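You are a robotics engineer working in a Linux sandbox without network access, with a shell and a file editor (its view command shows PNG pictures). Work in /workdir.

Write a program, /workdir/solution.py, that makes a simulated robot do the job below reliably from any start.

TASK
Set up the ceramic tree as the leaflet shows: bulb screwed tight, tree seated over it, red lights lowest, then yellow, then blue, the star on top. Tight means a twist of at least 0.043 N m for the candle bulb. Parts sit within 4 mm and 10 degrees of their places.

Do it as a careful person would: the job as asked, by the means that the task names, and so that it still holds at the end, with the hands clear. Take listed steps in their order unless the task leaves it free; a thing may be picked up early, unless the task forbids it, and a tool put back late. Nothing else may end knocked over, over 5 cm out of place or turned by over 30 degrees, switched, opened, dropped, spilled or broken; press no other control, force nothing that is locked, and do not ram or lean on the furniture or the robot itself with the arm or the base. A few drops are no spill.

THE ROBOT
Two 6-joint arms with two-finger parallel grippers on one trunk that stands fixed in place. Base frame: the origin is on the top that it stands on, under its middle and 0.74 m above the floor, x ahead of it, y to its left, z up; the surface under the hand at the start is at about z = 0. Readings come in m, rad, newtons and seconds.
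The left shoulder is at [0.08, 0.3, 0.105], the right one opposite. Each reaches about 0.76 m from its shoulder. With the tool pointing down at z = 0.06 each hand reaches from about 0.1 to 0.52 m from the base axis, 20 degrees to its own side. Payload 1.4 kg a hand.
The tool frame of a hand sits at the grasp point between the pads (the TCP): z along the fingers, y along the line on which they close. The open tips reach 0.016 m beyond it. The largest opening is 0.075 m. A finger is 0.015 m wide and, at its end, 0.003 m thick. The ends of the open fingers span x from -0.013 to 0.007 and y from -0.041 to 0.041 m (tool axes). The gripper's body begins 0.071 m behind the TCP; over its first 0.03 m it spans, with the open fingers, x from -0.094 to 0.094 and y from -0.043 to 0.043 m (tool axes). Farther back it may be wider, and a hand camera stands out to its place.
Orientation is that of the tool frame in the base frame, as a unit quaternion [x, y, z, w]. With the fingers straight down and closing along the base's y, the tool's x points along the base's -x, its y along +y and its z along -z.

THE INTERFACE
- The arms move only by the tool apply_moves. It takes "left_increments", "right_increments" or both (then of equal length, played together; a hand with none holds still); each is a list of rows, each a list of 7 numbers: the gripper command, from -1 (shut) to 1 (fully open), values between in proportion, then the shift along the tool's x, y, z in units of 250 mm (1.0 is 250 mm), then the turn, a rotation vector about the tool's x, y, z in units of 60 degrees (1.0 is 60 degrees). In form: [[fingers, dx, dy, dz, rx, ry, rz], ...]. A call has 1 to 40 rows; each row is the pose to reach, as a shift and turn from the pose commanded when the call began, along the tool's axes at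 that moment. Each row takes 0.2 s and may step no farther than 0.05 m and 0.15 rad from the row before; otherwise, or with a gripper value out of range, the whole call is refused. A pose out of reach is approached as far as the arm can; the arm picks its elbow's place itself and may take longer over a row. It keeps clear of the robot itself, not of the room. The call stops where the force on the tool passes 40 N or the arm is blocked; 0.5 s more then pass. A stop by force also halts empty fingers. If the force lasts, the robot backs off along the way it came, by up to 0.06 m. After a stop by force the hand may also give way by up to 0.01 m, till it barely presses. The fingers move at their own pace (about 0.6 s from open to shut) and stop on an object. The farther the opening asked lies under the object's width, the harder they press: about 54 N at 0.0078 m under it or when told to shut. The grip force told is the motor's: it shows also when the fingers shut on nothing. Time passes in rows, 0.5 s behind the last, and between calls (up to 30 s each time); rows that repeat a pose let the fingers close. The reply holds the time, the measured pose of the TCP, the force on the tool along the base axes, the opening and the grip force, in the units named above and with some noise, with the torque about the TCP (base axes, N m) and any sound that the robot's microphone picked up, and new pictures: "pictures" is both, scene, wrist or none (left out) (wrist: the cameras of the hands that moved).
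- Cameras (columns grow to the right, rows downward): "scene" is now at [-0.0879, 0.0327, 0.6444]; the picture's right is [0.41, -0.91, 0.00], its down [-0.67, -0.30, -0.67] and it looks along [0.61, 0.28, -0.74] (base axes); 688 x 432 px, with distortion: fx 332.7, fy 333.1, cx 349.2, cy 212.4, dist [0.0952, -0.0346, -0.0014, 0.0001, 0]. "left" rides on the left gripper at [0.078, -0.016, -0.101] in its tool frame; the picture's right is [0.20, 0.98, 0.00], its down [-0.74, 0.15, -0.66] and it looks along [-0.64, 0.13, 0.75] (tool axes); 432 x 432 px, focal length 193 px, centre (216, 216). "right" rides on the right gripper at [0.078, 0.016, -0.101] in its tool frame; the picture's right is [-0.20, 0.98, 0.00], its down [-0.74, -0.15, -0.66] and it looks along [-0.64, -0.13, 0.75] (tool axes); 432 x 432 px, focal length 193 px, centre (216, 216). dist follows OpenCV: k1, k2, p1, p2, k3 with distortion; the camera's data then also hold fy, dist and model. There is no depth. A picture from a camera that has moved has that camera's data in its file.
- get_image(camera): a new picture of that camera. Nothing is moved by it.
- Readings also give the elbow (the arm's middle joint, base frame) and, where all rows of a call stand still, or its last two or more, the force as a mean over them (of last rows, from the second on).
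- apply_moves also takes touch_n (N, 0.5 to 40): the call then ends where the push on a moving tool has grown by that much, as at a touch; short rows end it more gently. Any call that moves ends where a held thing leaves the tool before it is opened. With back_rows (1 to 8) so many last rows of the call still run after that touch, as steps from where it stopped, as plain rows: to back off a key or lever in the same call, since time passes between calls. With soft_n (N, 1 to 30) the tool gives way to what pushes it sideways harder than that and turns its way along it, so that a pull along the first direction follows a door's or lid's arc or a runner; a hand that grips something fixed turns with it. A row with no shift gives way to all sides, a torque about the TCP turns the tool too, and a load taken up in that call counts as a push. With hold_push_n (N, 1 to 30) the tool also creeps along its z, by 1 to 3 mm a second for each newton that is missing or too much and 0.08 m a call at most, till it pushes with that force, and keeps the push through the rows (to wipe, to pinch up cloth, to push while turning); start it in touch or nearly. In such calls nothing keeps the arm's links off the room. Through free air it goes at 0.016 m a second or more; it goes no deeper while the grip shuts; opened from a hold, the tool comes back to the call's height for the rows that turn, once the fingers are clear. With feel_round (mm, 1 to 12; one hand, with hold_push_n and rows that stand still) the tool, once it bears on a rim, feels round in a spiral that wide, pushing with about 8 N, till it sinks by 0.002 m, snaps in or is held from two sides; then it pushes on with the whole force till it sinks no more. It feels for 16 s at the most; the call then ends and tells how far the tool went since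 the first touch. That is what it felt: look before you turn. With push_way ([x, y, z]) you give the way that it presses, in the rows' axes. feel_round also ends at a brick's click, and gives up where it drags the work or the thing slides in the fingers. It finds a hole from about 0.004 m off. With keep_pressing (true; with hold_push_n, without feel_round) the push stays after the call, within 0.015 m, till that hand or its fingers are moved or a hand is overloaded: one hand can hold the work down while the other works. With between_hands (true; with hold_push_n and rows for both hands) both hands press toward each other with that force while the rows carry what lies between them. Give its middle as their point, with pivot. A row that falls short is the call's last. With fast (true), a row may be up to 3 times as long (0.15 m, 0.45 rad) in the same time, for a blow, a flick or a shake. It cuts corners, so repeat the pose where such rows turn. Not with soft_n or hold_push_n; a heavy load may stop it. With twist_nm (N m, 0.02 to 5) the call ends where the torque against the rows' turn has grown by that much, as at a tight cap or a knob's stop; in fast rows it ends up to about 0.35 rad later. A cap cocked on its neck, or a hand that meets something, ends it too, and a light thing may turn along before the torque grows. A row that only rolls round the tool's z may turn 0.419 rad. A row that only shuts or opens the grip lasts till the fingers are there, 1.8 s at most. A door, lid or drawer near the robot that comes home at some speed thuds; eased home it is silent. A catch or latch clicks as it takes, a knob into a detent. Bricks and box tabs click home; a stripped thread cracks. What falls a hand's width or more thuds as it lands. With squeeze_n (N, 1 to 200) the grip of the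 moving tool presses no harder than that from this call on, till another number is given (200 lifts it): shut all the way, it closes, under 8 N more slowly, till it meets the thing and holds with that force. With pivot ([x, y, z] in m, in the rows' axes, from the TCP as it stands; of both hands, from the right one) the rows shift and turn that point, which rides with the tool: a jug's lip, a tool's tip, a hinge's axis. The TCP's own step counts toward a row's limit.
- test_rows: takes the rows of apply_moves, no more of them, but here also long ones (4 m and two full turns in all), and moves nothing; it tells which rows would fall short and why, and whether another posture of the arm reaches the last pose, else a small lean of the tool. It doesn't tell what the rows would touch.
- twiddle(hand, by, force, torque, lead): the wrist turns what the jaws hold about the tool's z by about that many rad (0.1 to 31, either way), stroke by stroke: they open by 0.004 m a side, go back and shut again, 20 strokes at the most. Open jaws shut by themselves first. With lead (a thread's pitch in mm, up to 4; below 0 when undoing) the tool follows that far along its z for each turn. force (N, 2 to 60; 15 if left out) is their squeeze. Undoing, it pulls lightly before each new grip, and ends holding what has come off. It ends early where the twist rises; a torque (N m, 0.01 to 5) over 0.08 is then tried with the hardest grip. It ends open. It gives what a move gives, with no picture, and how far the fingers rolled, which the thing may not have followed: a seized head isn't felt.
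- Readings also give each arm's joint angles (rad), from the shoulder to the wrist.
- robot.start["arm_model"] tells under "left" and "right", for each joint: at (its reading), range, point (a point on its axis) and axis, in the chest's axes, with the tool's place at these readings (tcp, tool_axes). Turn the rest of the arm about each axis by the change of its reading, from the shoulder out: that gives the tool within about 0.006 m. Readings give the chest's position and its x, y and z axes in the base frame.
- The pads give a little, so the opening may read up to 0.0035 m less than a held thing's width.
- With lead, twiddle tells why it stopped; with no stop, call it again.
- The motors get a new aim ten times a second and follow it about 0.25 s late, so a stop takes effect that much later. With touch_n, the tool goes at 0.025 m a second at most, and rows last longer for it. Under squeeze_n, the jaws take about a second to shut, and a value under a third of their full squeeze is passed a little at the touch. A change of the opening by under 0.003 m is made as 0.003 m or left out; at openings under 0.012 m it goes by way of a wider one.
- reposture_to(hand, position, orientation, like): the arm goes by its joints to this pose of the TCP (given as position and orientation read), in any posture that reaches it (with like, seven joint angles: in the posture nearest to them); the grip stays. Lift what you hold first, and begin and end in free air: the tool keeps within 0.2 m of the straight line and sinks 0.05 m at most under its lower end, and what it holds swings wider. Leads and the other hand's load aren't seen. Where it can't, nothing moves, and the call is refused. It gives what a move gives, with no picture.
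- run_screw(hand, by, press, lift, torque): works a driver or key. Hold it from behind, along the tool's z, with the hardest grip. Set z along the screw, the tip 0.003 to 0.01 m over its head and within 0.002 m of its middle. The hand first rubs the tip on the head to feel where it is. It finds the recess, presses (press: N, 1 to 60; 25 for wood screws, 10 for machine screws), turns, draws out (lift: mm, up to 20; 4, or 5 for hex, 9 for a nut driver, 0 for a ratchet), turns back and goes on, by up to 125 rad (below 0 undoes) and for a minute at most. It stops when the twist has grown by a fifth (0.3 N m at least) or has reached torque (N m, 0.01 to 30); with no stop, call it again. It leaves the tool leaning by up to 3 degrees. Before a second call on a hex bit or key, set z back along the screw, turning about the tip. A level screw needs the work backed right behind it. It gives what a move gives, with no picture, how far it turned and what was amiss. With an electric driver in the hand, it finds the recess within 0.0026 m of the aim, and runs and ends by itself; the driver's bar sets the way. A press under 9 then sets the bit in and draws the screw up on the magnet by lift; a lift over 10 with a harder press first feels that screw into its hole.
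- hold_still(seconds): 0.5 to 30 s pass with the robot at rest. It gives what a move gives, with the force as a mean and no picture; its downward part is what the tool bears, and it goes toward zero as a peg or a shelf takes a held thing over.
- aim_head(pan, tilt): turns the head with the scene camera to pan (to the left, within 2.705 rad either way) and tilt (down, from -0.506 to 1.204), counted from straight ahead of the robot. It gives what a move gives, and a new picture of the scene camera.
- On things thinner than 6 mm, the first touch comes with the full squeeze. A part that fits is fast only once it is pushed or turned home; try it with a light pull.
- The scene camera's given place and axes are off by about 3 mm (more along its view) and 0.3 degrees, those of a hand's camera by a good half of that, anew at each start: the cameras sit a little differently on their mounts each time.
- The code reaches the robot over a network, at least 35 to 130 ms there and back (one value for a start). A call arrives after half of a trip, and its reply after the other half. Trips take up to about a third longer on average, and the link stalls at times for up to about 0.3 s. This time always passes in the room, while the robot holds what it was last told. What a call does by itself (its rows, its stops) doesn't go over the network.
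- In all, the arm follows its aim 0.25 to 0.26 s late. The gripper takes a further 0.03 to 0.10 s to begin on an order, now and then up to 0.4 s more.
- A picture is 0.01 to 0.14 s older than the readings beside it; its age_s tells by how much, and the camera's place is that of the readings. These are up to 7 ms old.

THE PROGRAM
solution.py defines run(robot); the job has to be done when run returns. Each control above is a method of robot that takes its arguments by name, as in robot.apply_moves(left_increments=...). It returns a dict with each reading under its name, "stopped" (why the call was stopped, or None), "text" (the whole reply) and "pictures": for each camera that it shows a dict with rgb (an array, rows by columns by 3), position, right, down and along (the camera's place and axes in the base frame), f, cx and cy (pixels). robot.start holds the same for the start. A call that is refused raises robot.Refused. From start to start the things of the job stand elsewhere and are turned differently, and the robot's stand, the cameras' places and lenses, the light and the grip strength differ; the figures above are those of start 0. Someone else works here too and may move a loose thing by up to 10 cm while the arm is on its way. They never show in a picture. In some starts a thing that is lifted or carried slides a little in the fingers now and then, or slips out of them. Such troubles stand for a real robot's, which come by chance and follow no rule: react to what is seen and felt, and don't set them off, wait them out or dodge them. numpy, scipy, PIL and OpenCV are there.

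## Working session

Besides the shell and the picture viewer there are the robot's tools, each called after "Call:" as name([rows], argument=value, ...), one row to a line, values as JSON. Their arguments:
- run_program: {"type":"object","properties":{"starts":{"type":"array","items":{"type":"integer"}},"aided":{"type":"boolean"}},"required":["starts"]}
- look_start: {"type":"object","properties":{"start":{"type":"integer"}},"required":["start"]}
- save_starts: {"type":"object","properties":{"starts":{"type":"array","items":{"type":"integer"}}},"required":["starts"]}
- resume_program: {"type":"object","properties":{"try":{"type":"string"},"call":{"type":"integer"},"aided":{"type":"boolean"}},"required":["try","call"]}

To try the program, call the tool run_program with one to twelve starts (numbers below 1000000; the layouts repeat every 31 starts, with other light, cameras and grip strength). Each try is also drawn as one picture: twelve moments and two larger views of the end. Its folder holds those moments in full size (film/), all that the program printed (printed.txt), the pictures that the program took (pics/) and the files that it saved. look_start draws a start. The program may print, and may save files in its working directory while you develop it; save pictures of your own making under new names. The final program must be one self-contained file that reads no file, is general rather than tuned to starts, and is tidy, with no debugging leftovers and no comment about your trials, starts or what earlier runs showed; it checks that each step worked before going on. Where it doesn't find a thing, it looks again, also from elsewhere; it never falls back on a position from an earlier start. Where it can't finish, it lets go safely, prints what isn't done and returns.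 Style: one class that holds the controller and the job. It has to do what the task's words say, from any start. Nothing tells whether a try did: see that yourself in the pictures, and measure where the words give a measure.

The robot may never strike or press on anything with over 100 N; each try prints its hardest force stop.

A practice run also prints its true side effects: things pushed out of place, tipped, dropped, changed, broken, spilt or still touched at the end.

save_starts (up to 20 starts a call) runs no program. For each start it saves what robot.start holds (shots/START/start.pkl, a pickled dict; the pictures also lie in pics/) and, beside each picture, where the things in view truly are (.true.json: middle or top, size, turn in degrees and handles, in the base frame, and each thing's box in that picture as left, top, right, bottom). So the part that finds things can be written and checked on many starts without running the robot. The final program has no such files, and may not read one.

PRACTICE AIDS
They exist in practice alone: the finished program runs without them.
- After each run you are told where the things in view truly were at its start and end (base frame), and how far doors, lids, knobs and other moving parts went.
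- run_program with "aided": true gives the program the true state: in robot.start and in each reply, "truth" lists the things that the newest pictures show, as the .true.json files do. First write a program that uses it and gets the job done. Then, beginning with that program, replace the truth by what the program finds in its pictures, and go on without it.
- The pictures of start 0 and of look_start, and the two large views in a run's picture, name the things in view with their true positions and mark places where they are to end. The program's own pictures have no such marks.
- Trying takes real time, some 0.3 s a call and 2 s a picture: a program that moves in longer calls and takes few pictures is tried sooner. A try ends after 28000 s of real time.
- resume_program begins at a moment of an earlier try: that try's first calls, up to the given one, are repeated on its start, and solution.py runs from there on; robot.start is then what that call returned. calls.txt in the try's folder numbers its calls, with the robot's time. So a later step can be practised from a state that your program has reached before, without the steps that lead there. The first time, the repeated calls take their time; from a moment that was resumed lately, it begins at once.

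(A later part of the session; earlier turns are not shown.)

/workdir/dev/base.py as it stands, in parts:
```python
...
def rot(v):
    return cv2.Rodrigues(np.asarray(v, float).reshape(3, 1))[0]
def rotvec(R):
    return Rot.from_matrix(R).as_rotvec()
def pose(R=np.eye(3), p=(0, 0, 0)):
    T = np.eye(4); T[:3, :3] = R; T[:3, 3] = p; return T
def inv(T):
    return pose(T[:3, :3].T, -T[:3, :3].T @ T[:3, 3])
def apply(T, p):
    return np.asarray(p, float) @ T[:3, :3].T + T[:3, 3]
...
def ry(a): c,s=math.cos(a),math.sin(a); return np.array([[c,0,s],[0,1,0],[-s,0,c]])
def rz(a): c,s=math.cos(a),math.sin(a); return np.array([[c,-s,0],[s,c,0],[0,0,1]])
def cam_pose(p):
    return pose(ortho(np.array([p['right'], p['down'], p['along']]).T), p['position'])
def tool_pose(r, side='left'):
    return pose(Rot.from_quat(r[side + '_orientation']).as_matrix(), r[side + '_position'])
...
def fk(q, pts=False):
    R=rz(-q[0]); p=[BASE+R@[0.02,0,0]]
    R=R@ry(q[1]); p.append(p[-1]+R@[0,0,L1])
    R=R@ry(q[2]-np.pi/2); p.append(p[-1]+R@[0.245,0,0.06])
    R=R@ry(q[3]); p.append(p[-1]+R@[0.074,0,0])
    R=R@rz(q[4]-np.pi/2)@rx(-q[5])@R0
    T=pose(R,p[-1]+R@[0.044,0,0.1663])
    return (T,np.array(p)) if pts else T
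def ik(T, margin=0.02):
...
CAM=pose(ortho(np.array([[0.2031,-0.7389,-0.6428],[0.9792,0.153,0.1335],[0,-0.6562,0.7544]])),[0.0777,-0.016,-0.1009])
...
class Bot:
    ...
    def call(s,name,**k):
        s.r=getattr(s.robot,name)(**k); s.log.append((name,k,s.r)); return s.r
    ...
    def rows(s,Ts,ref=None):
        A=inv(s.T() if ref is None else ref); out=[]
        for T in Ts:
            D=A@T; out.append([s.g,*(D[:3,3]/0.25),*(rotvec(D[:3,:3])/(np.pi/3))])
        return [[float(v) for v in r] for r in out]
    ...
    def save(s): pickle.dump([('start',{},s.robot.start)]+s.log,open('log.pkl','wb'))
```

View /workdir/my/m.jpg

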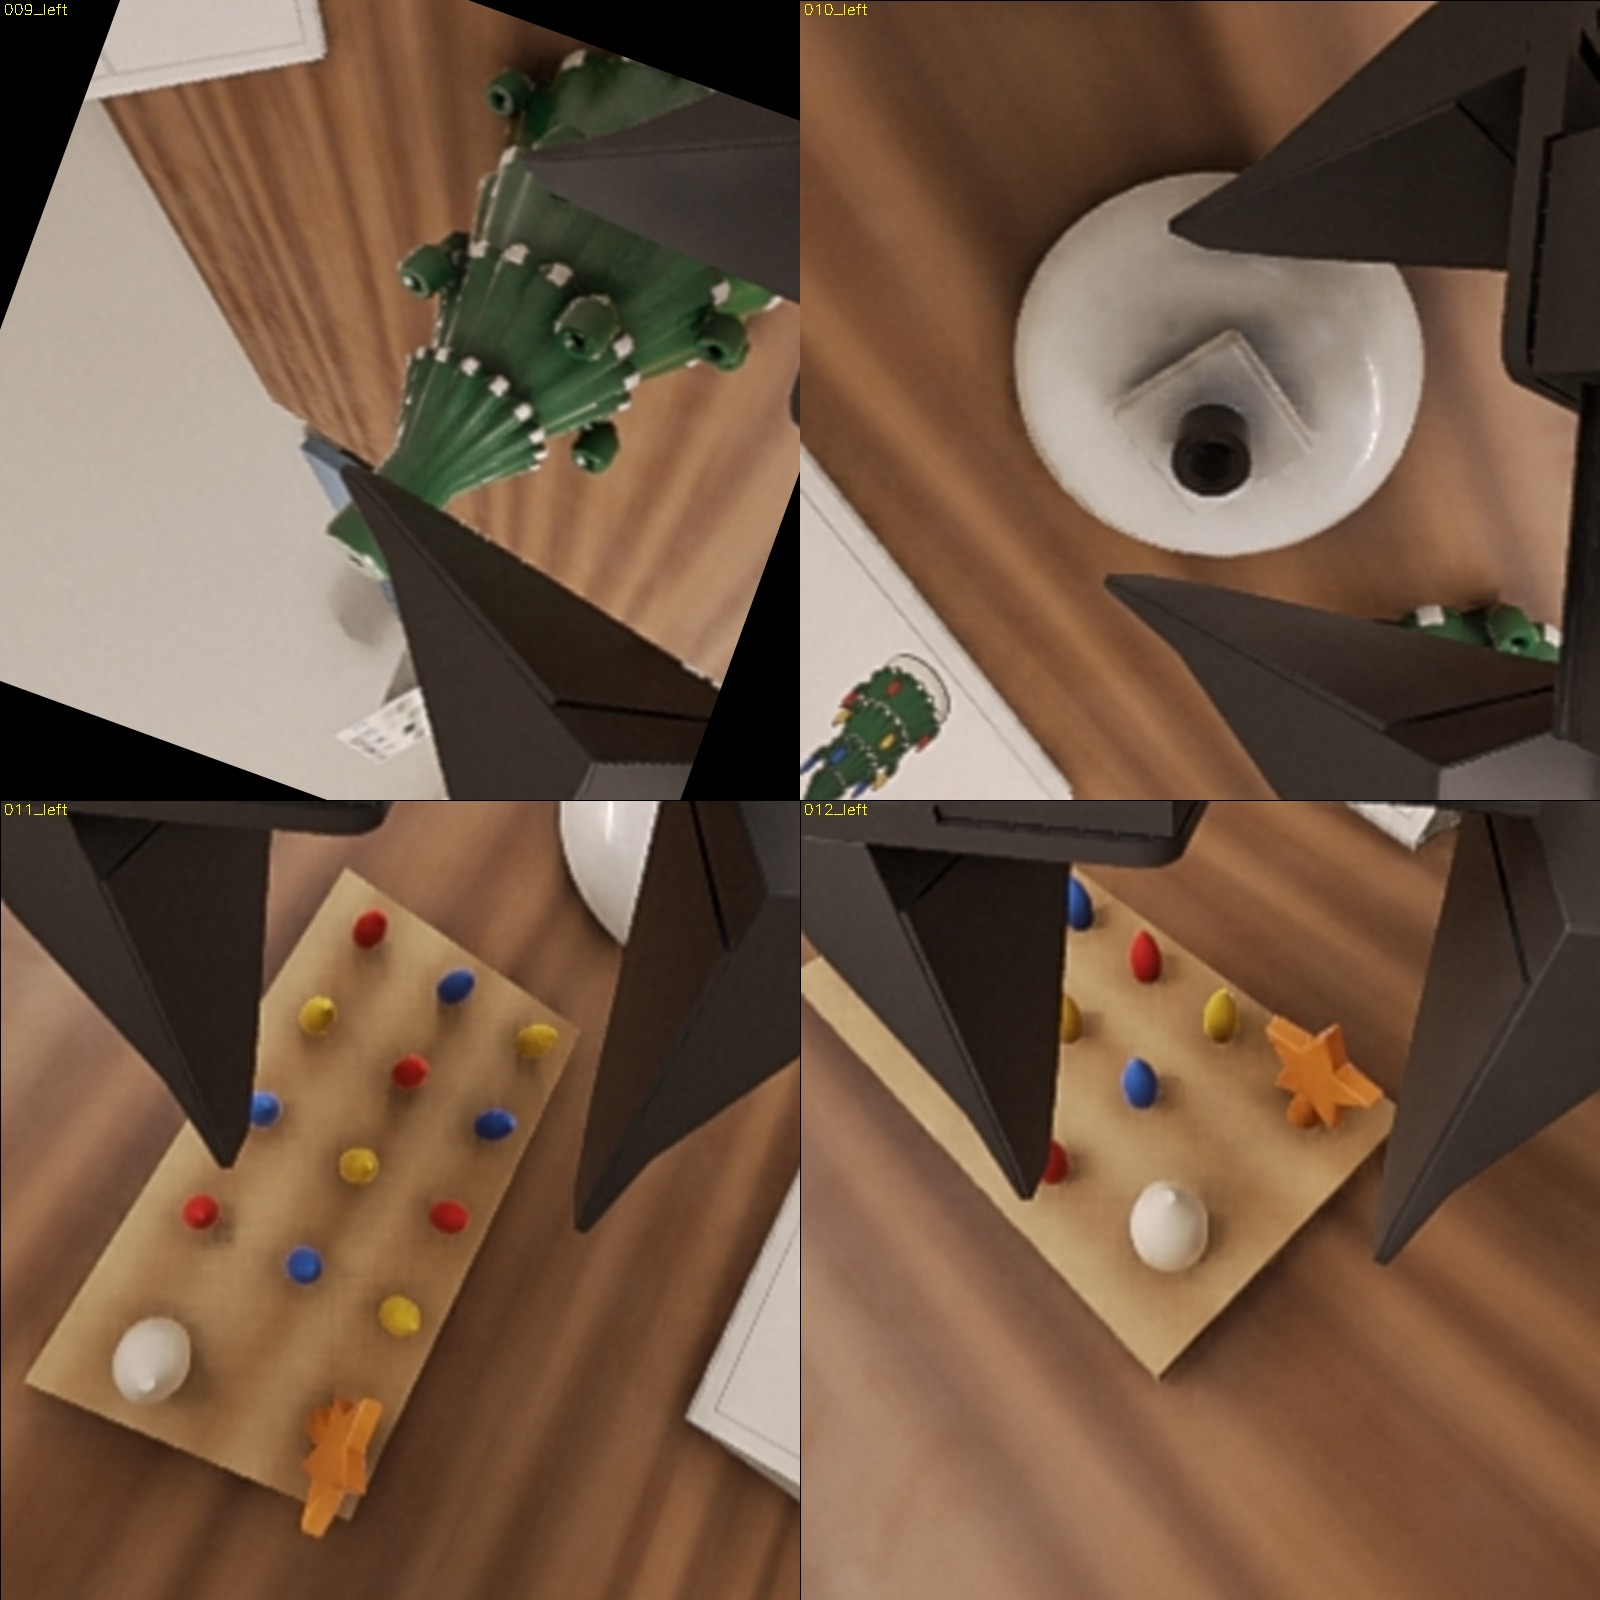

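```bash
cd /workdir; cat > dev/ex2.py <<'E'
class Bot2(Bot):
    def absolute(s,q):
        T=fk(q); s.call('reposture_to',hand='left',position=T[:3,3].tolist(),orientation=Rot.from_matrix(T[:3,:3]).as_quat().tolist(),like=np.insert(q,2,0).tolist()); s.qc=np.array(q); s.r['qc']=s.qc
    def cq(s,q,n=None,hold=0,**k):
        q0=s.qc; q=np.array(q,float)
        if n is None:
            n=1
            while True:
                Ts=[fk(q0+(q-q0)*i/n) for i in range(n+1)]
                if all(np.linalg.norm(a[:3,3]-b[:3,3])<0.035 and np.linalg.norm(rotvec(a[:3,:3].T@b[:3,:3]))<0.12 for a,b in zip(Ts,Ts[1:])): break
                n+=1
        if n>36:
            s.cq((q0+q)/2); return s.cq(q,hold=hold,**k)
        Ts=[fk(q0+(q-q0)*min(1,i/n)) for i in range(1,n+1+hold)]
        s.call('apply_moves',left_increments=s.rows(Ts,fk(q0)),**k); s.qc=q; s.r['qc']=q
        if s.r['stopped']: print('STOP',s.r['stopped'])
        return s.r
E
cat > dev/ex2r.py <<'E'
def run(robot):
    np.set_printoptions(precision=4,suppress=True,linewidth=150)
    b=Bot2(robot)
    q=ik(pose(rz(-0.3)@ry(np.radians(50))@R0,[0.5,0.2,0.14]))
    b.absolute(q); print(b.r['text'])
    for i in range(3): b.call('hold_still',seconds=2); b.r['qc']=b.qc
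    d=np.array([0.002,0.004,-0.006,0.004,0.004,0.004])
    for sg,n in ((1,12),(-1,20),(1,16)):
        for i in range(n): b.cq(b.qc+sg*d)
    for i in range(3): b.call('hold_still',seconds=3); b.r['qc']=b.qc
    for ax in range(3):
        for sg,n in ((1,8),(-1,12),(1,8)):
            for i in range(n):
                T=fk(b.qc); T[ax,3]+=sg*0.002; b.cq(ik(T))
    b.save()
E
cat dev/base.py dev/ex2.py dev/ex2r.py > solution.py
```

```text
(no output)
```

Call:
run_program(starts=[8])

```text
start 8: the program ran to its end; ended at 118 s after 139 calls; force stops 0; side effects: none; picture: runs/005_start8/film.png
truly, at the start (base frame, m): tree foot middle [0.563, -0.011, 0.027], turned -172.0 degrees; glazed tree middle [0.762, 0.0, 0.094], turned -173.0 degrees; peg light middle [0.419, 0.097, 0.022], turned -180.0 degrees; peg light middle [0.379, 0.056, 0.022], turned -180.0 degrees; peg light middle [0.339, 0.016, 0.022], turned -180.0 degrees; peg light middle [0.299, 0.096, 0.022], turned -180.0 degrees; peg light middle [0.419, 0.017, 0.022], turned -180.0 degrees; peg light middle [0.379, 0.096, 0.022], turned -180.0 degrees; peg light middle [0.339, 0.056, 0.022], turned -180.0 degrees; peg light middle [0.299, 0.016, 0.022], turned -180.0 degrees; peg light middle [0.419, 0.057, 0.022], turned -180.0 degrees; peg light middle [0.379, 0.016, 0.022], turned -180.0 degrees; peg light middle [0.339, 0.096, 0.022], turned -180.0 degrees; peg light middle [0.299, 0.056, 0.022], turned -180.0 degrees; tree star middle [0.254, 0.021, 0.035], turned -180.0 degrees; candle bulb middle [0.254, 0.086, 0.029], turned -180.0 degrees
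truly, at the end (base frame, m): tree foot middle [0.563, -0.011, 0.027], turned -172.0 degrees; glazed tree middle [0.762, 0.0, 0.094], turned -173.0 degrees; peg light middle [0.419, 0.097, 0.022], turned -180.0 degrees; peg light middle [0.379, 0.056, 0.022], turned -180.0 degrees; peg light middle [0.339, 0.016, 0.022], turned -180.0 degrees; peg light middle [0.299, 0.096, 0.022], turned -180.0 degrees; peg light middle [0.419, 0.017, 0.022], turned -180.0 degrees; peg light middle [0.379, 0.096, 0.022], turned -180.0 degrees; peg light middle [0.339, 0.056, 0.022], turned -180.0 degrees; peg light middle [0.299, 0.016, 0.022], turned -180.0 degrees; peg light middle [0.419, 0.057, 0.022], turned -180.0 degrees; peg light middle [0.379, 0.016, 0.022], turned -180.0 degrees; peg light middle [0.339, 0.096, 0.022], turned -180.0 degrees; peg light middle [0.299, 0.056, 0.022], turned -180.0 degrees; tree star middle [0.254, 0.021, 0.035], turned -180.0 degrees; candle bulb middle [0.254, 0.086, 0.029], turned -180.0 degrees
time: 1.0
left_position: [0.5013, 0.1997, 0.1389]
left_orientation: [0.138, 0.93, -0.048, 0.336]
left_contact_force: [5.3, -0.9, 2.4]
left_torque: [0.04, 0.07, 0.0]
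left_grip_width: 0.0749
left_finger_force: 0.0
left_joint angles: [0.211, 0.232, 0.0, 1.618, 0.6, 1.52, -0.066]
left_elbow: [0.139, 0.2831, 0.3621]
right_position: [0.3804, -0.4072, 0.1207]
right_orientation: [-0.001, 1.0, 0.003, -0.01]
right_contact_force: [0.1, 0.5, -0.1]
right_torque: [-0.02, 0.02, -0.03]
right_grip_width: 0.0749
right_finger_force: 0.1
right_joint angles: [-0.286, 0.443, 0.0, 1.302, 1.417, 1.571, -0.288]
right_elbow: [0.188, -0.338, 0.344]
chest position: [-0.0001, -0.0001, 0.1051]
chest axes: [[1.0, 0.0, 0.0], [0.0, 1.0, 0.0], [0.0, 0.0, 1.0]]
head pan, tilt: [-0.058, 0.897]
```

```bash
cd /workdir; python3 -c "import matplotlib" ; cat > /tmp/a.py <<'E'
import sys; sys.path.insert(0,'dev')
from base import *
import glob
np.set_printoptions(precision=1,suppress=True,linewidth=170,formatter={'float':lambda v:'%6.1f'%v})
L=pickle.load(open(sorted(glob.glob('runs/*/log.pkl'))[-1],'rb'))
q0=L[1][2]['qc']
for n,k,r in L[1:56]:
    q=ik(tool_pose(r))
    print(n[:4],r['time'],(q-q0)*1000,(r['qc']-q)*1000,np.array(r['left_contact_force']))
E
python3 /tmp/a.py
```

```text
repo 1.0 [   2.9    9.0   -9.2    4.8    9.1    4.9] [  -2.9   -9.0    9.2   -4.8   -9.1   -4.9] [   5.3   -0.9    2.4]
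hold 3.6 [   2.7    9.0   -8.4    4.0    8.9    4.7] [  -2.7   -9.0    8.4   -4.0   -8.9   -4.7] [   0.6   -0.1    0.0]
hold 6.1 [   2.7    8.6   -7.5    3.6    9.0    4.7] [  -2.7   -8.6    7.5   -3.6   -9.0   -4.7] [   1.8   -1.4    0.6]
hold 8.7 [   2.7    8.6   -7.5    3.6    9.0    4.7] [  -2.7   -8.6    7.5   -3.6   -9.0   -4.7] [   2.1   -1.2    0.5]
appl 9.4 [   2.7    8.6   -7.5    3.6    9.0    4.7] [  -0.7   -4.6    1.5    0.4   -5.0   -0.7] [   1.7   -0.1    0.6]
appl 10.2 [   4.3    8.7   -7.6    3.5   10.0    5.9] [  -0.3   -0.7   -4.4    4.5   -2.0    2.1] [   0.4   -0.3    0.4]
appl 10.9 [   5.4    9.1  -11.8    7.5   12.8   12.6] [   0.6    2.9   -6.2    4.5   -0.8   -0.6] [  -0.9   -0.2   -1.1]
appl 11.7 [   5.5    9.6  -12.5    7.9   12.2   10.8] [   2.5    6.4  -11.5    8.1    3.8    5.2] [  -2.4    0.6   -0.7]
appl 12.4 [   7.2   17.1  -25.3   16.8   16.4   21.8] [   2.8    2.9   -4.7    3.2    3.6   -1.8] [  -7.0    1.6   -3.5]
appl 13.1 [   8.8   20.4  -33.4   21.7   16.8   21.1] [   3.2    3.6   -2.6    2.3    7.2    2.9] [  -1.7    0.6   -1.9]
appl 13.9 [   8.7   20.8  -33.9   21.8   16.7   21.1] [   5.3    7.2   -8.1    6.2   11.3    6.9] [  -1.1    0.1   -0.7]
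appl 14.6 [  13.8   29.8  -46.9   30.7   30.4   25.6] [   2.2    2.2   -1.1    1.3    1.6    6.4] [  -1.5    0.7   -0.8]
appl 15.4 [  15.1   33.4  -51.1   31.2   31.2   26.7] [   2.9    2.6   -2.9    4.8    4.8    9.3] [  -2.6    1.3   -4.0]
appl 16.1 [  18.2   34.3  -52.1   31.9   39.7   35.4] [   1.8    5.7   -7.9    8.1    0.3    4.6] [  -0.5    0.6   -0.7]
appl 16.9 [  17.6   38.7  -62.3   44.3   41.6   43.1] [   4.4    5.3   -3.7   -0.3    2.4    0.9] [  -1.6    0.5   -1.0]
appl 17.6 [  17.9   43.8  -71.6   46.0   41.8   43.0] [   6.1    4.2   -0.4    2.0    6.2    5.0] [  -1.7    0.9   -0.6]
appl 18.4 [  18.4   43.6  -71.7   46.3   42.2   43.5] [   3.6    0.4    5.7   -2.3    1.8    0.5] [   1.3    0.1    1.1]
appl 19.2 [  13.8   43.7  -67.7   44.1   35.3   34.9] [   6.2   -3.7    7.7   -4.1    4.7    5.1] [   5.6   -2.3    1.4]
appl 20.0 [  16.1   43.6  -62.7   43.7   36.4   37.1] [   1.9   -7.6    8.7   -7.7   -0.4   -1.1] [   1.2    0.4   -0.3]
appl 20.7 [  15.2   41.9  -56.8   37.3   34.0   30.4] [   0.8   -9.9    8.8   -5.3   -2.0    1.6] [   1.8   -0.5    0.0]
appl 21.4 [  14.8   37.0  -50.9   36.3   33.8   30.2] [  -0.8   -9.0    8.9   -8.3   -5.8   -2.2] [   1.3    0.4    0.4]
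appl 22.2 [  12.4   30.9  -39.0   27.3   24.1   28.7] [  -0.4   -6.9    3.0   -3.3   -0.1   -4.7] [   1.4   -0.9    0.1]
appl 23.1 [   8.6   27.9  -34.8   24.8   17.4   19.0] [   1.4   -7.9    4.8   -4.8    2.6    1.0] [   6.0   -2.1    2.2]
appl 23.8 [  11.7   24.1  -32.1   25.2   18.6   19.2] [  -3.7   -8.1    8.1   -9.2   -2.6   -3.2] [   1.4   -0.1    1.9]
appl 24.6 [   8.8   17.5  -22.9   20.7   17.6   18.9] [  -2.8   -5.5    4.9   -8.7   -5.6   -6.9] [   1.6   -0.6    0.0]
appl 25.3 [   7.7   15.0  -19.6   17.8   15.0   12.1] [  -3.7   -7.0    7.6   -9.8   -7.0   -4.1] [   2.2   -0.7   -0.5]
appl 26.1 [   6.2   11.3  -11.8    9.1    4.7    7.8] [  -4.2   -7.3    5.8   -5.1   -0.7   -3.8] [   7.9   -1.4    2.4]
appl 26.9 [   1.0    9.5   -9.5    8.6   -0.7   -2.1] [  -1.0   -9.5    9.5   -8.6    0.7    2.1] [   2.3   -1.2    1.0]
appl 27.6 [   0.2    5.9   -4.1    5.1    1.5   -1.5] [  -2.2   -9.9   10.1   -9.1   -5.5   -2.5] [   0.1   -0.7    1.8]
appl 28.4 [  -0.2   -4.2   13.0   -8.3   -6.1   -5.6] [  -3.8   -3.8   -1.0    0.3   -1.9   -2.4] [   5.9   -1.5    2.2]
appl 29.1 [  -4.8   -4.0   14.8  -10.2  -11.2  -15.0] [  -1.2   -8.0    3.2   -1.8   -0.8    3.0] [   2.2   -0.1    0.6]
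appl 29.9 [  -4.8   -8.3   19.7  -10.8  -11.2  -14.9] [  -3.2   -7.7    4.3   -5.2   -4.8   -1.1] [   1.6    0.4   -0.4]
appl 30.6 [  -4.8   -8.3   19.7  -10.8  -11.2  -14.9] [  -5.2  -11.7   10.3   -9.2   -8.8   -5.1] [   1.3   -0.3    1.4]
appl 31.4 [ -10.6  -11.6   24.6  -15.1  -25.0  -18.0] [  -1.4  -12.4   11.4   -8.9    1.0   -6.0] [   1.6   -0.6    0.4]
appl 32.1 [ -10.7  -12.8   26.0  -15.4  -25.0  -18.1] [  -3.3  -15.2   16.0  -12.6   -3.0   -9.9] [   1.0   -0.8    0.6]
appl 32.9 [ -11.4  -27.0   46.7  -32.0  -29.8  -25.7] [  -4.6   -5.0    1.3   -0.0   -2.2   -6.3] [   1.3   -0.8    0.0]
appl 33.6 [ -10.5  -25.1   42.6  -25.8  -27.5  -25.8] [  -3.5   -2.9   -0.6   -2.2   -0.5   -2.2] [  -7.0    1.0   -3.8]
appl 34.4 [ -11.7  -25.8   39.6  -24.1  -30.1  -26.0] [  -0.3    1.8   -3.6    0.1    6.1    2.0] [  -1.5   -0.4   -0.3]
appl 35.1 [  -9.9  -22.2   34.8  -20.8  -23.1  -20.2] [  -0.1    2.2   -4.8    0.8    3.1    0.2] [  -2.0    0.5   -1.0]
appl 35.9 [ -10.9  -20.7   32.6  -22.6  -26.3  -22.3] [   2.9    4.7   -8.6    6.6   10.3    6.3] [  -1.0    0.1   -0.8]
appl 36.6 [  -6.3  -14.1   21.5  -13.6  -19.4  -13.5] [   0.3    2.1   -3.5    1.6    7.4    1.5] [  -2.9    1.2   -0.2]
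appl 37.3 [  -4.8  -12.7   17.9  -11.0   -7.8  -12.1] [   0.8    4.7   -5.9    3.0   -0.2    4.1] [  -1.5    1.4   -0.8]
appl 38.1 [  -4.1  -10.7   12.6   -7.8   -7.3  -11.5] [   2.1    6.7   -6.6    3.8    3.3    7.5] [  -1.3    1.9   -1.2]
appl 38.8 [  -3.7   -4.9    3.9   -2.8   -5.7   -7.3] [   3.7    4.9   -3.9    2.8    5.7    7.3] [  -1.4    0.4   -1.8]
appl 39.6 [  -0.7    0.6   -2.8    4.8    0.7    2.2] [   2.7    3.4   -3.2   -0.8    3.3    1.8] [  -6.3    2.0   -4.4]
appl 40.4 [  -1.2   -1.6    0.3    1.4    0.3    1.6] [   5.2    9.6  -12.3    6.6    7.7    6.4] [  -1.8    0.5   -1.0]
appl 41.1 [   3.2    3.1   -8.3    5.9    5.2    4.6] [   2.8    8.9   -9.7    6.1    6.8    7.4] [  -1.5    0.9   -0.4]
appl 41.9 [   3.9   13.3  -24.0   15.4    7.5   11.0] [   4.1    2.7   -0.0    0.6    8.5    5.0] [  -0.1    0.8   -0.4]
appl 42.6 [   9.9   23.3  -40.6   28.5   19.7   16.9] [   0.1   -3.3   10.6   -8.5    0.3    3.1] [   4.0    0.8    1.4]
appl 43.3 [  10.1   23.8  -40.4   27.8   19.9   17.1] [   1.9    0.2    4.4   -3.8    4.1    6.9] [  -0.4    1.4   -0.1]
appl 44.1 [  11.0   22.7  -38.5   24.7   25.1   24.5] [   3.0    5.3   -3.5    3.3    2.9    3.5] [  -2.1    1.0    0.0]
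appl 44.8 [  11.9   30.5  -48.2   31.7   32.0   31.9] [   4.1    1.5    0.2    0.3    0.0    0.1] [   0.9   -0.6    2.1]
hold 48.4 [  14.6   30.8  -50.2   33.2   31.1   32.8] [   1.4    1.2    2.2   -1.2    0.9   -0.8] [  -0.6    0.8   -0.4]
hold 51.9 [  14.5   31.2  -50.7   33.3   31.1   32.7] [   1.5    0.8    2.7   -1.3    0.9   -0.7] [  -1.0    1.0   -0.7]
hold 55.5 [  14.5   31.2  -50.7   33.3   31.1   32.7] [   1.5    0.8    2.7   -1.3    0.9   -0.7] [  -1.4    2.1   -0.3]Traceback (most recent call last):
  File "<string>", line 1, in <module>
    import matplotlib
ModuleNotFoundError: No module named 'matplotlib'
```

```bash
cd /workdir; cat > /tmp/a.py <<'E'
import sys; sys.path.insert(0,'dev')
from base import *
import glob
np.set_printoptions(precision=1,suppress=True,linewidth=170,formatter={'float':lambda v:'%5.1f'%v})
L=pickle.load(open(sorted(glob.glob('runs/*/log.pkl'))[-1],'rb'))
T0=fk(L[55][2]['qc'])
for n,k,r in L[55:]:
    T=tool_pose(r); C=fk(r['qc'])
    print(((C-T0)[:3,3]*1000).round().astype(int).tolist(),((T-C)[:3,3]*1000).round(1).tolist(),(rotvec(T[:3,:3]@C[:3,:3].T)*1000).round().astype(int).tolist())
E
python3 /tmp/a.py | tr -d ' ' | paste - - 
```

```text
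[0,0,0][0.4,0.4,1.2][-2,-2,1]	[2,0,0][0.3,0.8,0.2][0,-2,4]
[4,0,0][-0.2,0.2,0.9][0,-2,4]	[6,0,0][-0.4,0.4,0.5][-2,-4,1]
[8,0,0][-0.6,-0.2,0.8][-2,-2,1]	[10,0,0][-1.2,-0.3,1.4][0,-2,4]
[12,0,0][-1.3,-0.2,1.6][0,-2,4]	[14,0,0][-1.7,-0.3,0.6][0,0,4]
[16,0,0][-1.9,-1.1,0.2][0,-2,4]	[14,0,0][-0.7,-0.6,-0.6][0,2,4]
[12,0,0][0.2,-0.7,-1.2][0,4,4]	[10,0,0][-0.8,-0.7,-1.9][1,6,2]
[8,0,0][-0.1,-0.3,-2.6][1,6,2]	[6,0,0][-0.1,-0.2,-2.6][1,6,2]
[4,0,0][0.2,-0.3,-2.5][1,6,2]	[2,0,0][1.0,-0.2,-1.0][1,4,2]
[0,0,0][0.7,0.4,-2.1][0,8,1]	[-2,0,0][-0.2,0.6,-1.9][2,9,2]
[-4,0,0][0.3,0.5,-1.2][1,6,2]	[-6,0,0][0.5,1.1,-1.2][1,6,2]
[-8,0,0][0.8,1.5,-0.9][1,6,2]	[-6,0,0][-0.7,1.6,-0.9][2,4,0]
[-4,0,0][-1.3,1.1,0.3][1,2,2]	[-2,0,0][-1.2,0.9,-0.3][1,2,2]
[0,0,0][-1.9,1.1,-0.8][1,2,2]	[2,0,0][-0.7,0.4,-0.2][-2,-2,1]
[4,0,0][-0.7,0.7,0.9][0,-2,4]	[6,0,0][-0.1,0.6,1.2][0,-2,4]
[8,0,0][-0.5,-0.6,0.4][-2,-2,1]	[8,2,0][0.2,-2.1,1.1][0,-2,4]
[8,4,0][0.8,-1.4,1.1][0,-2,4]	[8,6,0][0.8,-0.3,0.4][0,0,4]
[8,8,0][0.4,-0.7,-0.9][0,4,4]	[8,10,0][-0.0,-1.5,-1.2][0,4,4]
[8,12,0][0.5,-1.5,-1.3][0,4,6]	[8,14,0][-0.4,-0.8,-3.1][0,6,6]
[8,16,0][-0.1,-1.4,-3.4][0,6,6]	[8,14,0][-0.2,-0.4,-3.6][-1,6,3]
[8,12,0][-0.4,0.0,-3.2][-1,6,3]	[8,10,0][-0.5,-0.4,-2.5][-1,4,1]
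[8,8,0][-0.1,-0.7,-0.5][-1,2,1]	[8,6,0][-0.4,0.1,-0.5][0,2,-1]
[8,4,0][-0.6,0.7,-0.5][0,2,-1]	[8,2,0][-1.2,0.4,-0.4][1,2,2]
[8,0,0][-1.3,0.8,-0.5][1,2,2]	[8,-2,0][-1.8,1.0,-0.4][1,2,2]
[8,-4,0][-2.3,1.2,-0.4][1,2,2]	[8,-6,0][-0.7,0.9,1.2][-2,-2,1]
[8,-8,0][-1.7,-0.5,1.2][-2,-2,1]	[8,-6,0][-0.7,-1.3,1.3][-2,0,3]
[8,-4,0][-0.5,-2.1,1.4][-2,-2,3]	[8,-2,0][-0.2,-2.5,1.3][0,-2,4]
[8,0,0][-0.7,-1.1,-0.8][0,4,6]	[8,2,0][-0.3,-1.2,-0.9][0,4,6]
[8,4,0][0.1,-1.1,-1.1][0,4,6]	[8,6,0][0.4,-1.2,-1.0][0,4,4]
[8,8,0][1.0,-1.9,-1.1][0,4,4]	[8,8,2][0.4,-1.6,-3.5][1,6,4]
[8,8,4][1.0,-1.8,-2.9][0,4,4]	[8,8,6][-0.4,-1.5,-3.8][2,8,7]
[8,8,8][-0.0,-1.4,-4.2][2,8,7]	[8,8,10][-0.4,-1.4,-4.3][2,8,7]
[8,8,12][-0.4,-1.4,-3.7][2,8,7]	[8,8,14][-0.7,-1.7,-3.2][1,9,4]
[8,8,16][-0.5,-1.7,-2.6][2,9,2]	[8,8,14][-0.3,-0.8,-1.2][0,4,4]
[8,8,12][-0.4,-1.1,-1.8][1,6,4]	[8,8,10][-0.6,-0.9,-1.7][3,8,5]
[8,8,8][-0.8,-0.7,-2.4][3,8,5]	[8,8,6][-0.6,0.1,-2.3][3,8,5]
[8,8,4][-0.6,-0.1,-3.1][3,8,5]	[8,8,2][-0.7,-0.3,-3.0][3,10,5]
[8,8,0][0.1,0.5,-1.9][2,4,7]	[8,8,-2][-0.1,-1.4,-2.1][1,6,2]
[8,8,-4][-0.0,-0.5,-2.2][0,4,4]	[8,8,-6][-0.4,-1.0,-2.1][1,6,2]
[8,8,-8][0.4,-1.3,-1.3][1,4,2]	[8,8,-6][-0.1,-0.8,-3.4][1,6,2]
[8,8,-4][0.1,0.6,-3.7][0,4,6]	[8,8,-2][-0.3,-1.3,-3.4][1,6,2]
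[8,8,0][-0.5,-0.1,-3.9][0,4,4]	[8,8,2][-0.5,-0.4,-3.1][1,6,4]
[8,8,4][-0.4,-0.5,-3.5][1,6,2]	[8,8,6][0.4,-0.6,-1.8][1,4,2]
[8,8,8][-0.1,-0.2,-1.7][0,4,4]	
```

```bash
cd /workdir; cat > dev/ex3r.py <<'E'
HAND=np.array([[0,0.04,0.016],[0,-0.04,0.016],[0.1,0.06,-0.07],[0.1,-0.06,-0.07],[0,0.06,-0.07],[0,-0.06,-0.07],[0.1,0,-0.13],[0.044,0,-0.17]])
def safe(q):
    P=apply(fk(q),HAND)
    return P[:,2].min()>0.095 and P[:,1].min()>-0.1 and P[:,0].max()<0.66 and P[:,0].min()>0.13
def run(robot):
    np.set_printoptions(precision=4,suppress=True,linewidth=150)
    b=Bot2(robot); rng=np.random.default_rng(1)
    b.call('aim_head',pan=0.1,tilt=0.8)
    tr=b.r['truth']; pegs=np.array([t['centre'] for t in tr if t['name']=='peg light'])
    tree=np.array([t['centre'] for t in tr if t['name']=='glazed tree'])
    q=ik(pose(rz(-0.3)@ry(np.radians(70))@R0,[0.4,0.22,0.16]))
    b.absolute(q)
    qs=[]
    while len(qs)<44:
        q=rng.uniform([-0.2,-0.5,0.5,-0.8,0.5,-1.7],[1.3,1.3,2.4,1.45,2.6,1.7])
        if not safe(q): continue
        C=inv(fk(q)@CAM)
        P=apply(C,pegs if len(qs)<32 else tree+[[0,0,-0.07],[0,0,0.09]]); uv=P[:,:2]/P[:,2:]*193+216
        if P[:,2].min()<0.08 or np.linalg.norm(P,axis=1).mean()>(0.25 if len(qs)<32 else 0.3): continue
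        if uv.min()<15 or uv[:,0].max()>417 or uv[:,1].max()>(185 if len(qs)<32 else 290): continue
        if len(qs)>=32 and (uv[:,0].max()>245 or uv[:,0].min()<190) and uv[:,1].max()>180: continue
        qs.append(q)
    while qs:
        i=int(np.argmin([np.abs(q-b.qc).sum() for q in qs])); q=qs.pop(i)
        if not all(safe(b.qc+(q-b.qc)*t) for t in np.linspace(0.1,0.9,9)):
            m=(b.qc+q)/2; m[1]-=0.3; b.cq(m)
        b.cq(q,hold=2,pictures='wrist')
        if b.r['stopped']: break
    b.save()
E
cat dev/base.py dev/ex2.py dev/ex3r.py > solution.py
```

```text
(no output)
```

Call:
run_program(starts=[8,11], aided=true)

```text
start 8: the program ran to its end; ended at 108 s after 49 calls; force stops 0; side effects: none; picture: runs/006_start8/film.png
truly, at the start (base frame, m): tree foot middle [0.563, -0.011, 0.027], turned -172.0 degrees; glazed tree middle [0.762, 0.0, 0.094], turned -173.0 degrees; peg light middle [0.419, 0.097, 0.022], turned -180.0 degrees; peg light middle [0.379, 0.056, 0.022], turned -180.0 degrees; peg light middle [0.339, 0.016, 0.022], turned -180.0 degrees; peg light middle [0.299, 0.096, 0.022], turned -180.0 degrees; peg light middle [0.419, 0.017, 0.022], turned -180.0 degrees; peg light middle [0.379, 0.096, 0.022], turned -180.0 degrees; peg light middle [0.339, 0.056, 0.022], turned -180.0 degrees; peg light middle [0.299, 0.016, 0.022], turned -180.0 degrees; peg light middle [0.419, 0.057, 0.022], turned -180.0 degrees; peg light middle [0.379, 0.016, 0.022], turned -180.0 degrees; peg light middle [0.339, 0.096, 0.022], turned -180.0 degrees; peg light middle [0.299, 0.056, 0.022], turned -180.0 degrees; tree star middle [0.254, 0.021, 0.035], turned -180.0 degrees; candle bulb middle [0.254,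 0.086, 0.029], turned -180.0 degrees
truly, at the end (base frame, m): tree foot middle [0.563, -0.011, 0.027], turned -172.0 degrees; glazed tree middle [0.762, 0.0, 0.094], turned -173.0 degrees; peg light middle [0.419, 0.097, 0.022], turned -180.0 degrees; peg light middle [0.379, 0.056, 0.022], turned -180.0 degrees; peg light middle [0.339, 0.016, 0.022], turned -180.0 degrees; peg light middle [0.299, 0.096, 0.022], turned -180.0 degrees; peg light middle [0.419, 0.017, 0.022], turned -180.0 degrees; peg light middle [0.379, 0.096, 0.022], turned -180.0 degrees; peg light middle [0.339, 0.056, 0.022], turned -180.0 degrees; peg light middle [0.299, 0.016, 0.022], turned -180.0 degrees; peg light middle [0.419, 0.057, 0.022], turned -180.0 degrees; peg light middle [0.379, 0.016, 0.022], turned -180.0 degrees; peg light middle [0.339, 0.096, 0.022], turned -180.0 degrees; peg light middle [0.299, 0.056, 0.022], turned -180.0 degrees; tree star middle [0.254, 0.021, 0.035], turned -180.0 degrees; candle bulb middle [0.254, 0.086, 0.029], turned -180.0 degrees

start 11: the program ran to its end; ended at 115 s after 51 calls; force stops 0; side effects: none; picture: runs/006_start11/film.png
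truly, at the start (base frame, m): tree foot middle [0.572, 0.062, 0.027], turned 175.0 degrees; glazed tree middle [0.757, 0.077, 0.094], turned -156.0 degrees; peg light middle [0.411, 0.112, 0.022], turned 176.0 degrees; peg light middle [0.368, 0.075, 0.022], turned 176.0 degrees; peg light middle [0.325, 0.038, 0.022], turned 176.0 degrees; peg light middle [0.291, 0.121, 0.022], turned 176.0 degrees; peg light middle [0.405, 0.032, 0.022], turned 176.0 degrees; peg light middle [0.371, 0.115, 0.022], turned 176.0 degrees; peg light middle [0.328, 0.078, 0.022], turned 176.0 degrees; peg light middle [0.285, 0.041, 0.022], turned 176.0 degrees; peg light middle [0.408, 0.072, 0.022], turned 176.0 degrees; peg light middle [0.365, 0.035, 0.022], turned 176.0 degrees; peg light middle [0.331, 0.118, 0.022], turned 176.0 degrees; peg light middle [0.288, 0.081, 0.022], turned 176.0 degrees; tree star middle [0.24, 0.05, 0.035], turned 176.0 degrees; candle bulb middle [0.246, 0.115, 0.029], turned 176.0 degrees
truly, at the end (base frame, m): tree foot middle [0.572, 0.062, 0.027], turned 175.0 degrees; glazed tree middle [0.757, 0.077, 0.094], turned -156.0 degrees; peg light middle [0.411, 0.112, 0.022], turned 176.0 degrees; peg light middle [0.368, 0.075, 0.022], turned 176.0 degrees; peg light middle [0.325, 0.038, 0.022], turned 176.0 degrees; peg light middle [0.291, 0.121, 0.022], turned 176.0 degrees; peg light middle [0.405, 0.032, 0.022], turned 176.0 degrees; peg light middle [0.371, 0.115, 0.022], turned 176.0 degrees; peg light middle [0.328, 0.078, 0.022], turned 176.0 degrees; peg light middle [0.285, 0.041, 0.022], turned 176.0 degrees; peg light middle [0.408, 0.072, 0.022], turned 176.0 degrees; peg light middle [0.365, 0.035, 0.022], turned 176.0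 degrees; peg light middle [0.331, 0.118, 0.022], turned 176.0 degrees; peg light middle [0.288, 0.081, 0.022], turned 176.0 degrees; tree star middle [0.24, 0.05, 0.035], turned 176.0 degrees; candle bulb middle [0.246, 0.115, 0.029], turned 176.0 degrees
```

```bash
cd /workdir; ls runs
```

```text
003_start8
004_start8
005_start8
006_start11
006_start8
```

```bash
cd /workdir; cat > dev/cal1.py <<'E'
import sys; sys.path.insert(0,'dev')
from base import *
from scipy.optimize import least_squares
np.set_printoptions(precision=1,suppress=True,linewidth=170,formatter={'float':lambda v:'%5.1f'%v})
K=np.array([[193,0,215.5],[0,193,215.5],[0,0,1.]])
def proj(C,P):
    p=apply(inv(C),P); return p[...,:2]/p[...,2:]*193+215.5
def blobs(rgb):
    f=cv2.GaussianBlur(rgb.astype(np.float32),(0,0),0.7)+3; R,G,B=f[...,0],f[...,1],f[...,2]
    out=[]
    for m in ((R>2.3*G)&(R>50),(G>2.1*B)&(G>0.66*R)&(G>60),(B>1.3*R)&(B>1.2*G)&(B>35)):
        m=cv2.morphologyEx(m.astype(np.uint8),cv2.MORPH_CLOSE,np.ones((3,3)))
        cs,_=cv2.findContours(m,cv2.RETR_EXTERNAL,cv2.CHAIN_APPROX_NONE); l=[]
        for c in cs:
            M=cv2.moments(cv2.convexHull(c))
            if 25<M['m00']<1500: l.append([M['m10']/M['m00'],M['m01']/M['m00']])
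        out.append(np.array(l).reshape(-1,2))
    return out
def load(run):
    L=pickle.load(open(run+'/log.pkl','rb'))
    tr=L[1][2]['truth']; P=np.array([t['centre'] for t in tr if t['name']=='peg light']); P[:,2]=0.026
    G=np.array([[60,40],[20,0],[-20,-40],[-60,40],[60,-40],[20,40],[-20,0],[-60,-40],[60,0],[20,-40],[-20,40],[-60,0]])/1000
    G=np.c_[G,np.zeros(12)]; R=Rot.align_vectors(P-P.mean(0),G)[0].as_matrix(); P=G@R.T+P.mean(0)
    out=[]
    for i,(n,k,r) in enumerate(L):
        if i==0 or 'left' not in r.get('pictures',{}): continue
        p=r['pictures']['left']; C=cam_pose(p); bl=blobs(p['rgb'])
        if apply(inv(C),P)[:,2].min()<0.05: continue
        uv=proj(C,P); best=(0,)
        for a in range(12):
            for c in bl[a//4]:
                d=c-uv[a]
                if np.hypot(*d)>45: continue
                m=[(j,bl[j//4][np.argmin(np.linalg.norm(bl[j//4]-uv[j]-d,axis=1))]) for j in range(12) if len(bl[j//4])]
                m=[(j,x) for j,x in m if np.linalg.norm(x-uv[j]-d)<14]
                if len(m)>best[0]: best=(len(m),m)
        if best[0]<9: print(i,'few',best[0]); continue
        idx=[j for j,_ in best[1]]; x=np.array([x for _,x in best[1]])
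        f=lambda v:(proj(C@pose(rot(v[3:]),v[:3]),P[idx])-x).ravel()
        s=least_squares(f,np.zeros(6),loss='soft_l1',f_scale=0.4); v=s.x
        Ct=C@pose(rot(v[3:]),v[:3])
        out.append(dict(i=i,r=r,C=C,Ct=Ct,P=P[idx],x=x,rms=np.median(np.abs(s.fun))))
    return L,out
if __name__=='__main__':
    L,out=load(sys.argv[1])
    for o in out:
        T=tool_pose(o['r']); Tt=o['Ct']@inv(o['C'])@T; q=ik(T,-1); qt=ik(Tt,-1)
        print('%2d %.2f'%(o['i'],o['rms']),q,(Tt-T)[:3,3]*1000,np.degrees(rotvec(T[:3,:3].T@Tt[:3,:3])),None if qt is None else np.degrees(qt-q))
E
python3 dev/cal1.py runs/006_start8
```

```text
38 few 2
 3 0.32 [  0.8   0.2   1.6   1.1   1.7   0.2] [  3.4   6.4  -5.9] [ -0.1   2.8   1.1] [ -1.3   2.1  -1.6   2.2  -0.9  -2.0]
 4 0.15 [  0.5   0.0   1.9   0.9   1.6   0.2] [  0.7   3.5  -3.2] [ -0.6   2.6   1.3] [ -0.5   2.3  -2.0   2.4  -0.1  -1.6]
 5 0.21 [  0.6   0.0   1.9   0.8   1.7  -0.0] [  3.0   5.1  -5.7] [  0.5   2.9   1.3] [ -1.1   2.5  -2.0   2.3  -0.7  -2.0]
 6 0.20 [  0.5  -0.0   1.8   0.8   1.5  -0.1] [  1.8   2.3  -5.9] [  0.6   2.6   0.9] [ -0.5   2.4  -1.9   2.2  -0.4  -1.5]
 7 0.23 [  0.4  -0.1   1.9   0.7   1.5  -0.5] [  0.8   0.2  -5.2] [  1.2   1.9   1.1] [  0.0   2.0  -1.6   1.8  -0.0  -1.3]
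 8 0.21 [  0.5   0.1   1.8   0.8   1.0  -0.9] [  1.6   0.9  -4.1] [  1.6   1.6  -0.3] [ -0.1   2.3  -2.5   2.8   0.2  -1.1]
 9 0.13 [  0.5   0.2   1.6   1.0   1.2  -1.0] [  1.4   0.3  -3.5] [  2.1   1.8  -0.1] [  0.1   2.8  -3.2   3.3   0.5  -0.9]
10 0.15 [  0.6   0.2   1.6   1.1   1.2  -0.8] [  1.6   1.4  -4.0] [  1.4   2.3  -0.2] [ -0.0   2.6  -2.6   2.8   0.6  -0.8]
11 0.19 [  0.4   0.3   1.6   1.1   0.7  -0.6] [  1.9  -1.4  -1.1] [  0.5   1.5  -1.1] [  0.3   2.2  -2.7   2.6   0.4  -0.3]
12 0.23 [  0.3   0.2   1.6   1.2   0.8  -1.1] [  1.6  -1.7   0.1] [  1.2   0.7  -0.7] [  0.3   2.0  -2.5   2.2   0.2  -0.2]
13 0.11 [  0.3   0.2   1.5   1.3   0.8  -1.4] [  1.2  -3.8   0.6] [  1.4   0.5  -0.9] [  0.7   2.1  -2.9   2.3   0.3   0.3]
14 0.10 [  0.4   0.4   1.4   1.3   1.0  -1.2] [  2.2  -1.3  -0.3] [  1.5   0.8  -0.7] [  0.2   2.5  -3.3   2.8   0.2  -0.3]
15 0.22 [  0.4   0.0   1.8   1.2   1.0  -1.4] [  0.3  -1.5  -1.6] [  1.8   0.7  -0.8] [  0.4   2.0  -2.1   2.1   0.4  -0.0]
16 0.18 [  0.5  -0.3   2.1   0.8   1.0  -1.1] [  0.6  -0.6  -4.2] [  1.6   1.1  -0.5] [  0.3   2.0  -1.4   1.5   0.5  -0.4]
17 0.19 [  0.4  -0.2   2.2   0.3   1.0  -1.4] [  0.1  -3.5  -6.5] [  2.7   0.3   0.4] [  0.7   2.1  -2.0   2.7   0.4  -1.4]
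18 0.34 [  0.7  -0.4   2.4   0.3   1.4  -1.2] [  2.5   0.2  -8.2] [  2.7   1.0   1.2] [ -0.4   2.5  -1.5   1.9  -0.3  -1.8]
19 0.21 [  0.8  -0.2   2.0   0.9   1.5  -1.2] [  1.0   1.8  -6.6] [  2.5   1.3   0.9] [ -0.2   2.2  -1.2   1.8   0.2  -1.2]
20 0.14 [  1.0   0.0   1.8   0.8   2.0  -0.7] [  5.5   2.9  -7.7] [  2.2   1.9   2.3] [ -1.2   2.3  -1.6   2.0  -0.9  -2.1]
21 0.30 [  1.1  -0.1   2.0   0.7   2.0  -0.2] [  6.7   5.5  -8.3] [  1.3   2.7   2.3] [ -1.8   2.0  -0.9   1.4  -1.5  -2.7]
22 0.37 [  1.0  -0.1   2.0   0.7   2.2  -0.3] [  6.3   3.7  -7.0] [  1.5   2.2   2.9] [ -1.6   2.1  -1.2   1.3  -1.4  -2.8]
23 0.22 [  1.2   0.1   2.0   0.6   2.5  -0.5] [  7.8   3.6  -6.9] [  1.1   1.2   3.3] [ -1.6   1.3   0.1  -0.7  -1.0  -3.5]
25 0.44 [  1.1  -0.3   2.2   0.5   1.6  -0.2] [  4.9   4.3 -10.2] [  1.1   3.2   1.4] [ -1.6   2.5  -1.1   1.9  -1.6  -2.4]
26 0.42 [  0.9  -0.3   2.2   0.5   1.6   0.1] [  3.6   5.4  -8.7] [  0.4   3.2   1.4] [ -1.6   2.4  -1.2   1.9  -1.6  -2.6]
27 0.48 [  0.8  -0.3   2.2   0.3   1.8   1.0] [  4.1   5.3 -12.3] [ -2.3   2.5   2.3] [ -1.7   2.4  -1.4   2.2  -2.0  -2.7]
28 0.33 [  0.7  -0.4   2.4   0.3   1.8   1.5] [  2.5   6.4 -14.1] [ -2.2   1.2   1.5] [ -2.5   1.5   0.6  -0.1  -2.8  -2.7]
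32 0.30 [  0.5   0.1   1.8   1.1   1.6   1.2] [ -0.5   5.8  -3.3] [ -2.8   1.6   0.8] [ -1.1   2.3  -2.2   3.0  -0.8  -1.8]
33 0.22 [  0.3   0.3   1.5   1.3   1.4   1.5] [ -0.9   5.2  -2.5] [ -2.6   1.9   0.1] [ -1.5   2.2  -1.8   2.6  -1.7  -2.2]
34 0.13 [  0.2   0.4   1.4   1.4   1.2   1.4] [ -2.9   0.5   0.6] [ -1.4  -0.2   0.0] [  0.2   0.7  -1.2   1.9   0.4  -0.3]
35 0.21 [  0.6   0.4   1.2   1.4   1.7   0.8] [  1.0   5.5  -3.2] [ -2.0   1.9   0.7] [ -0.7   2.3  -2.3   2.7   0.1  -1.1]
46 0.09 [  1.1   0.1   1.8   1.1   1.8  -1.6] [  1.8   4.3  -7.8] [  3.2  -0.4   1.4] [ -0.9   2.1  -1.2   2.2  -0.5  -1.5]
47 0.40 [  1.2   0.5   1.4   1.3   2.5   0.1] [  8.5   7.6  -4.6] [  0.5   2.0   2.4] [ -1.8   0.8   0.1  -0.1  -0.6  -2.8]
49 0.28 [  0.3  -0.1   2.1   0.4   1.0   0.5] [  2.6   1.1  -6.6] [ -0.9   2.4  -0.3] [ -0.3   2.7  -2.2   2.7  -0.4  -1.7]
```

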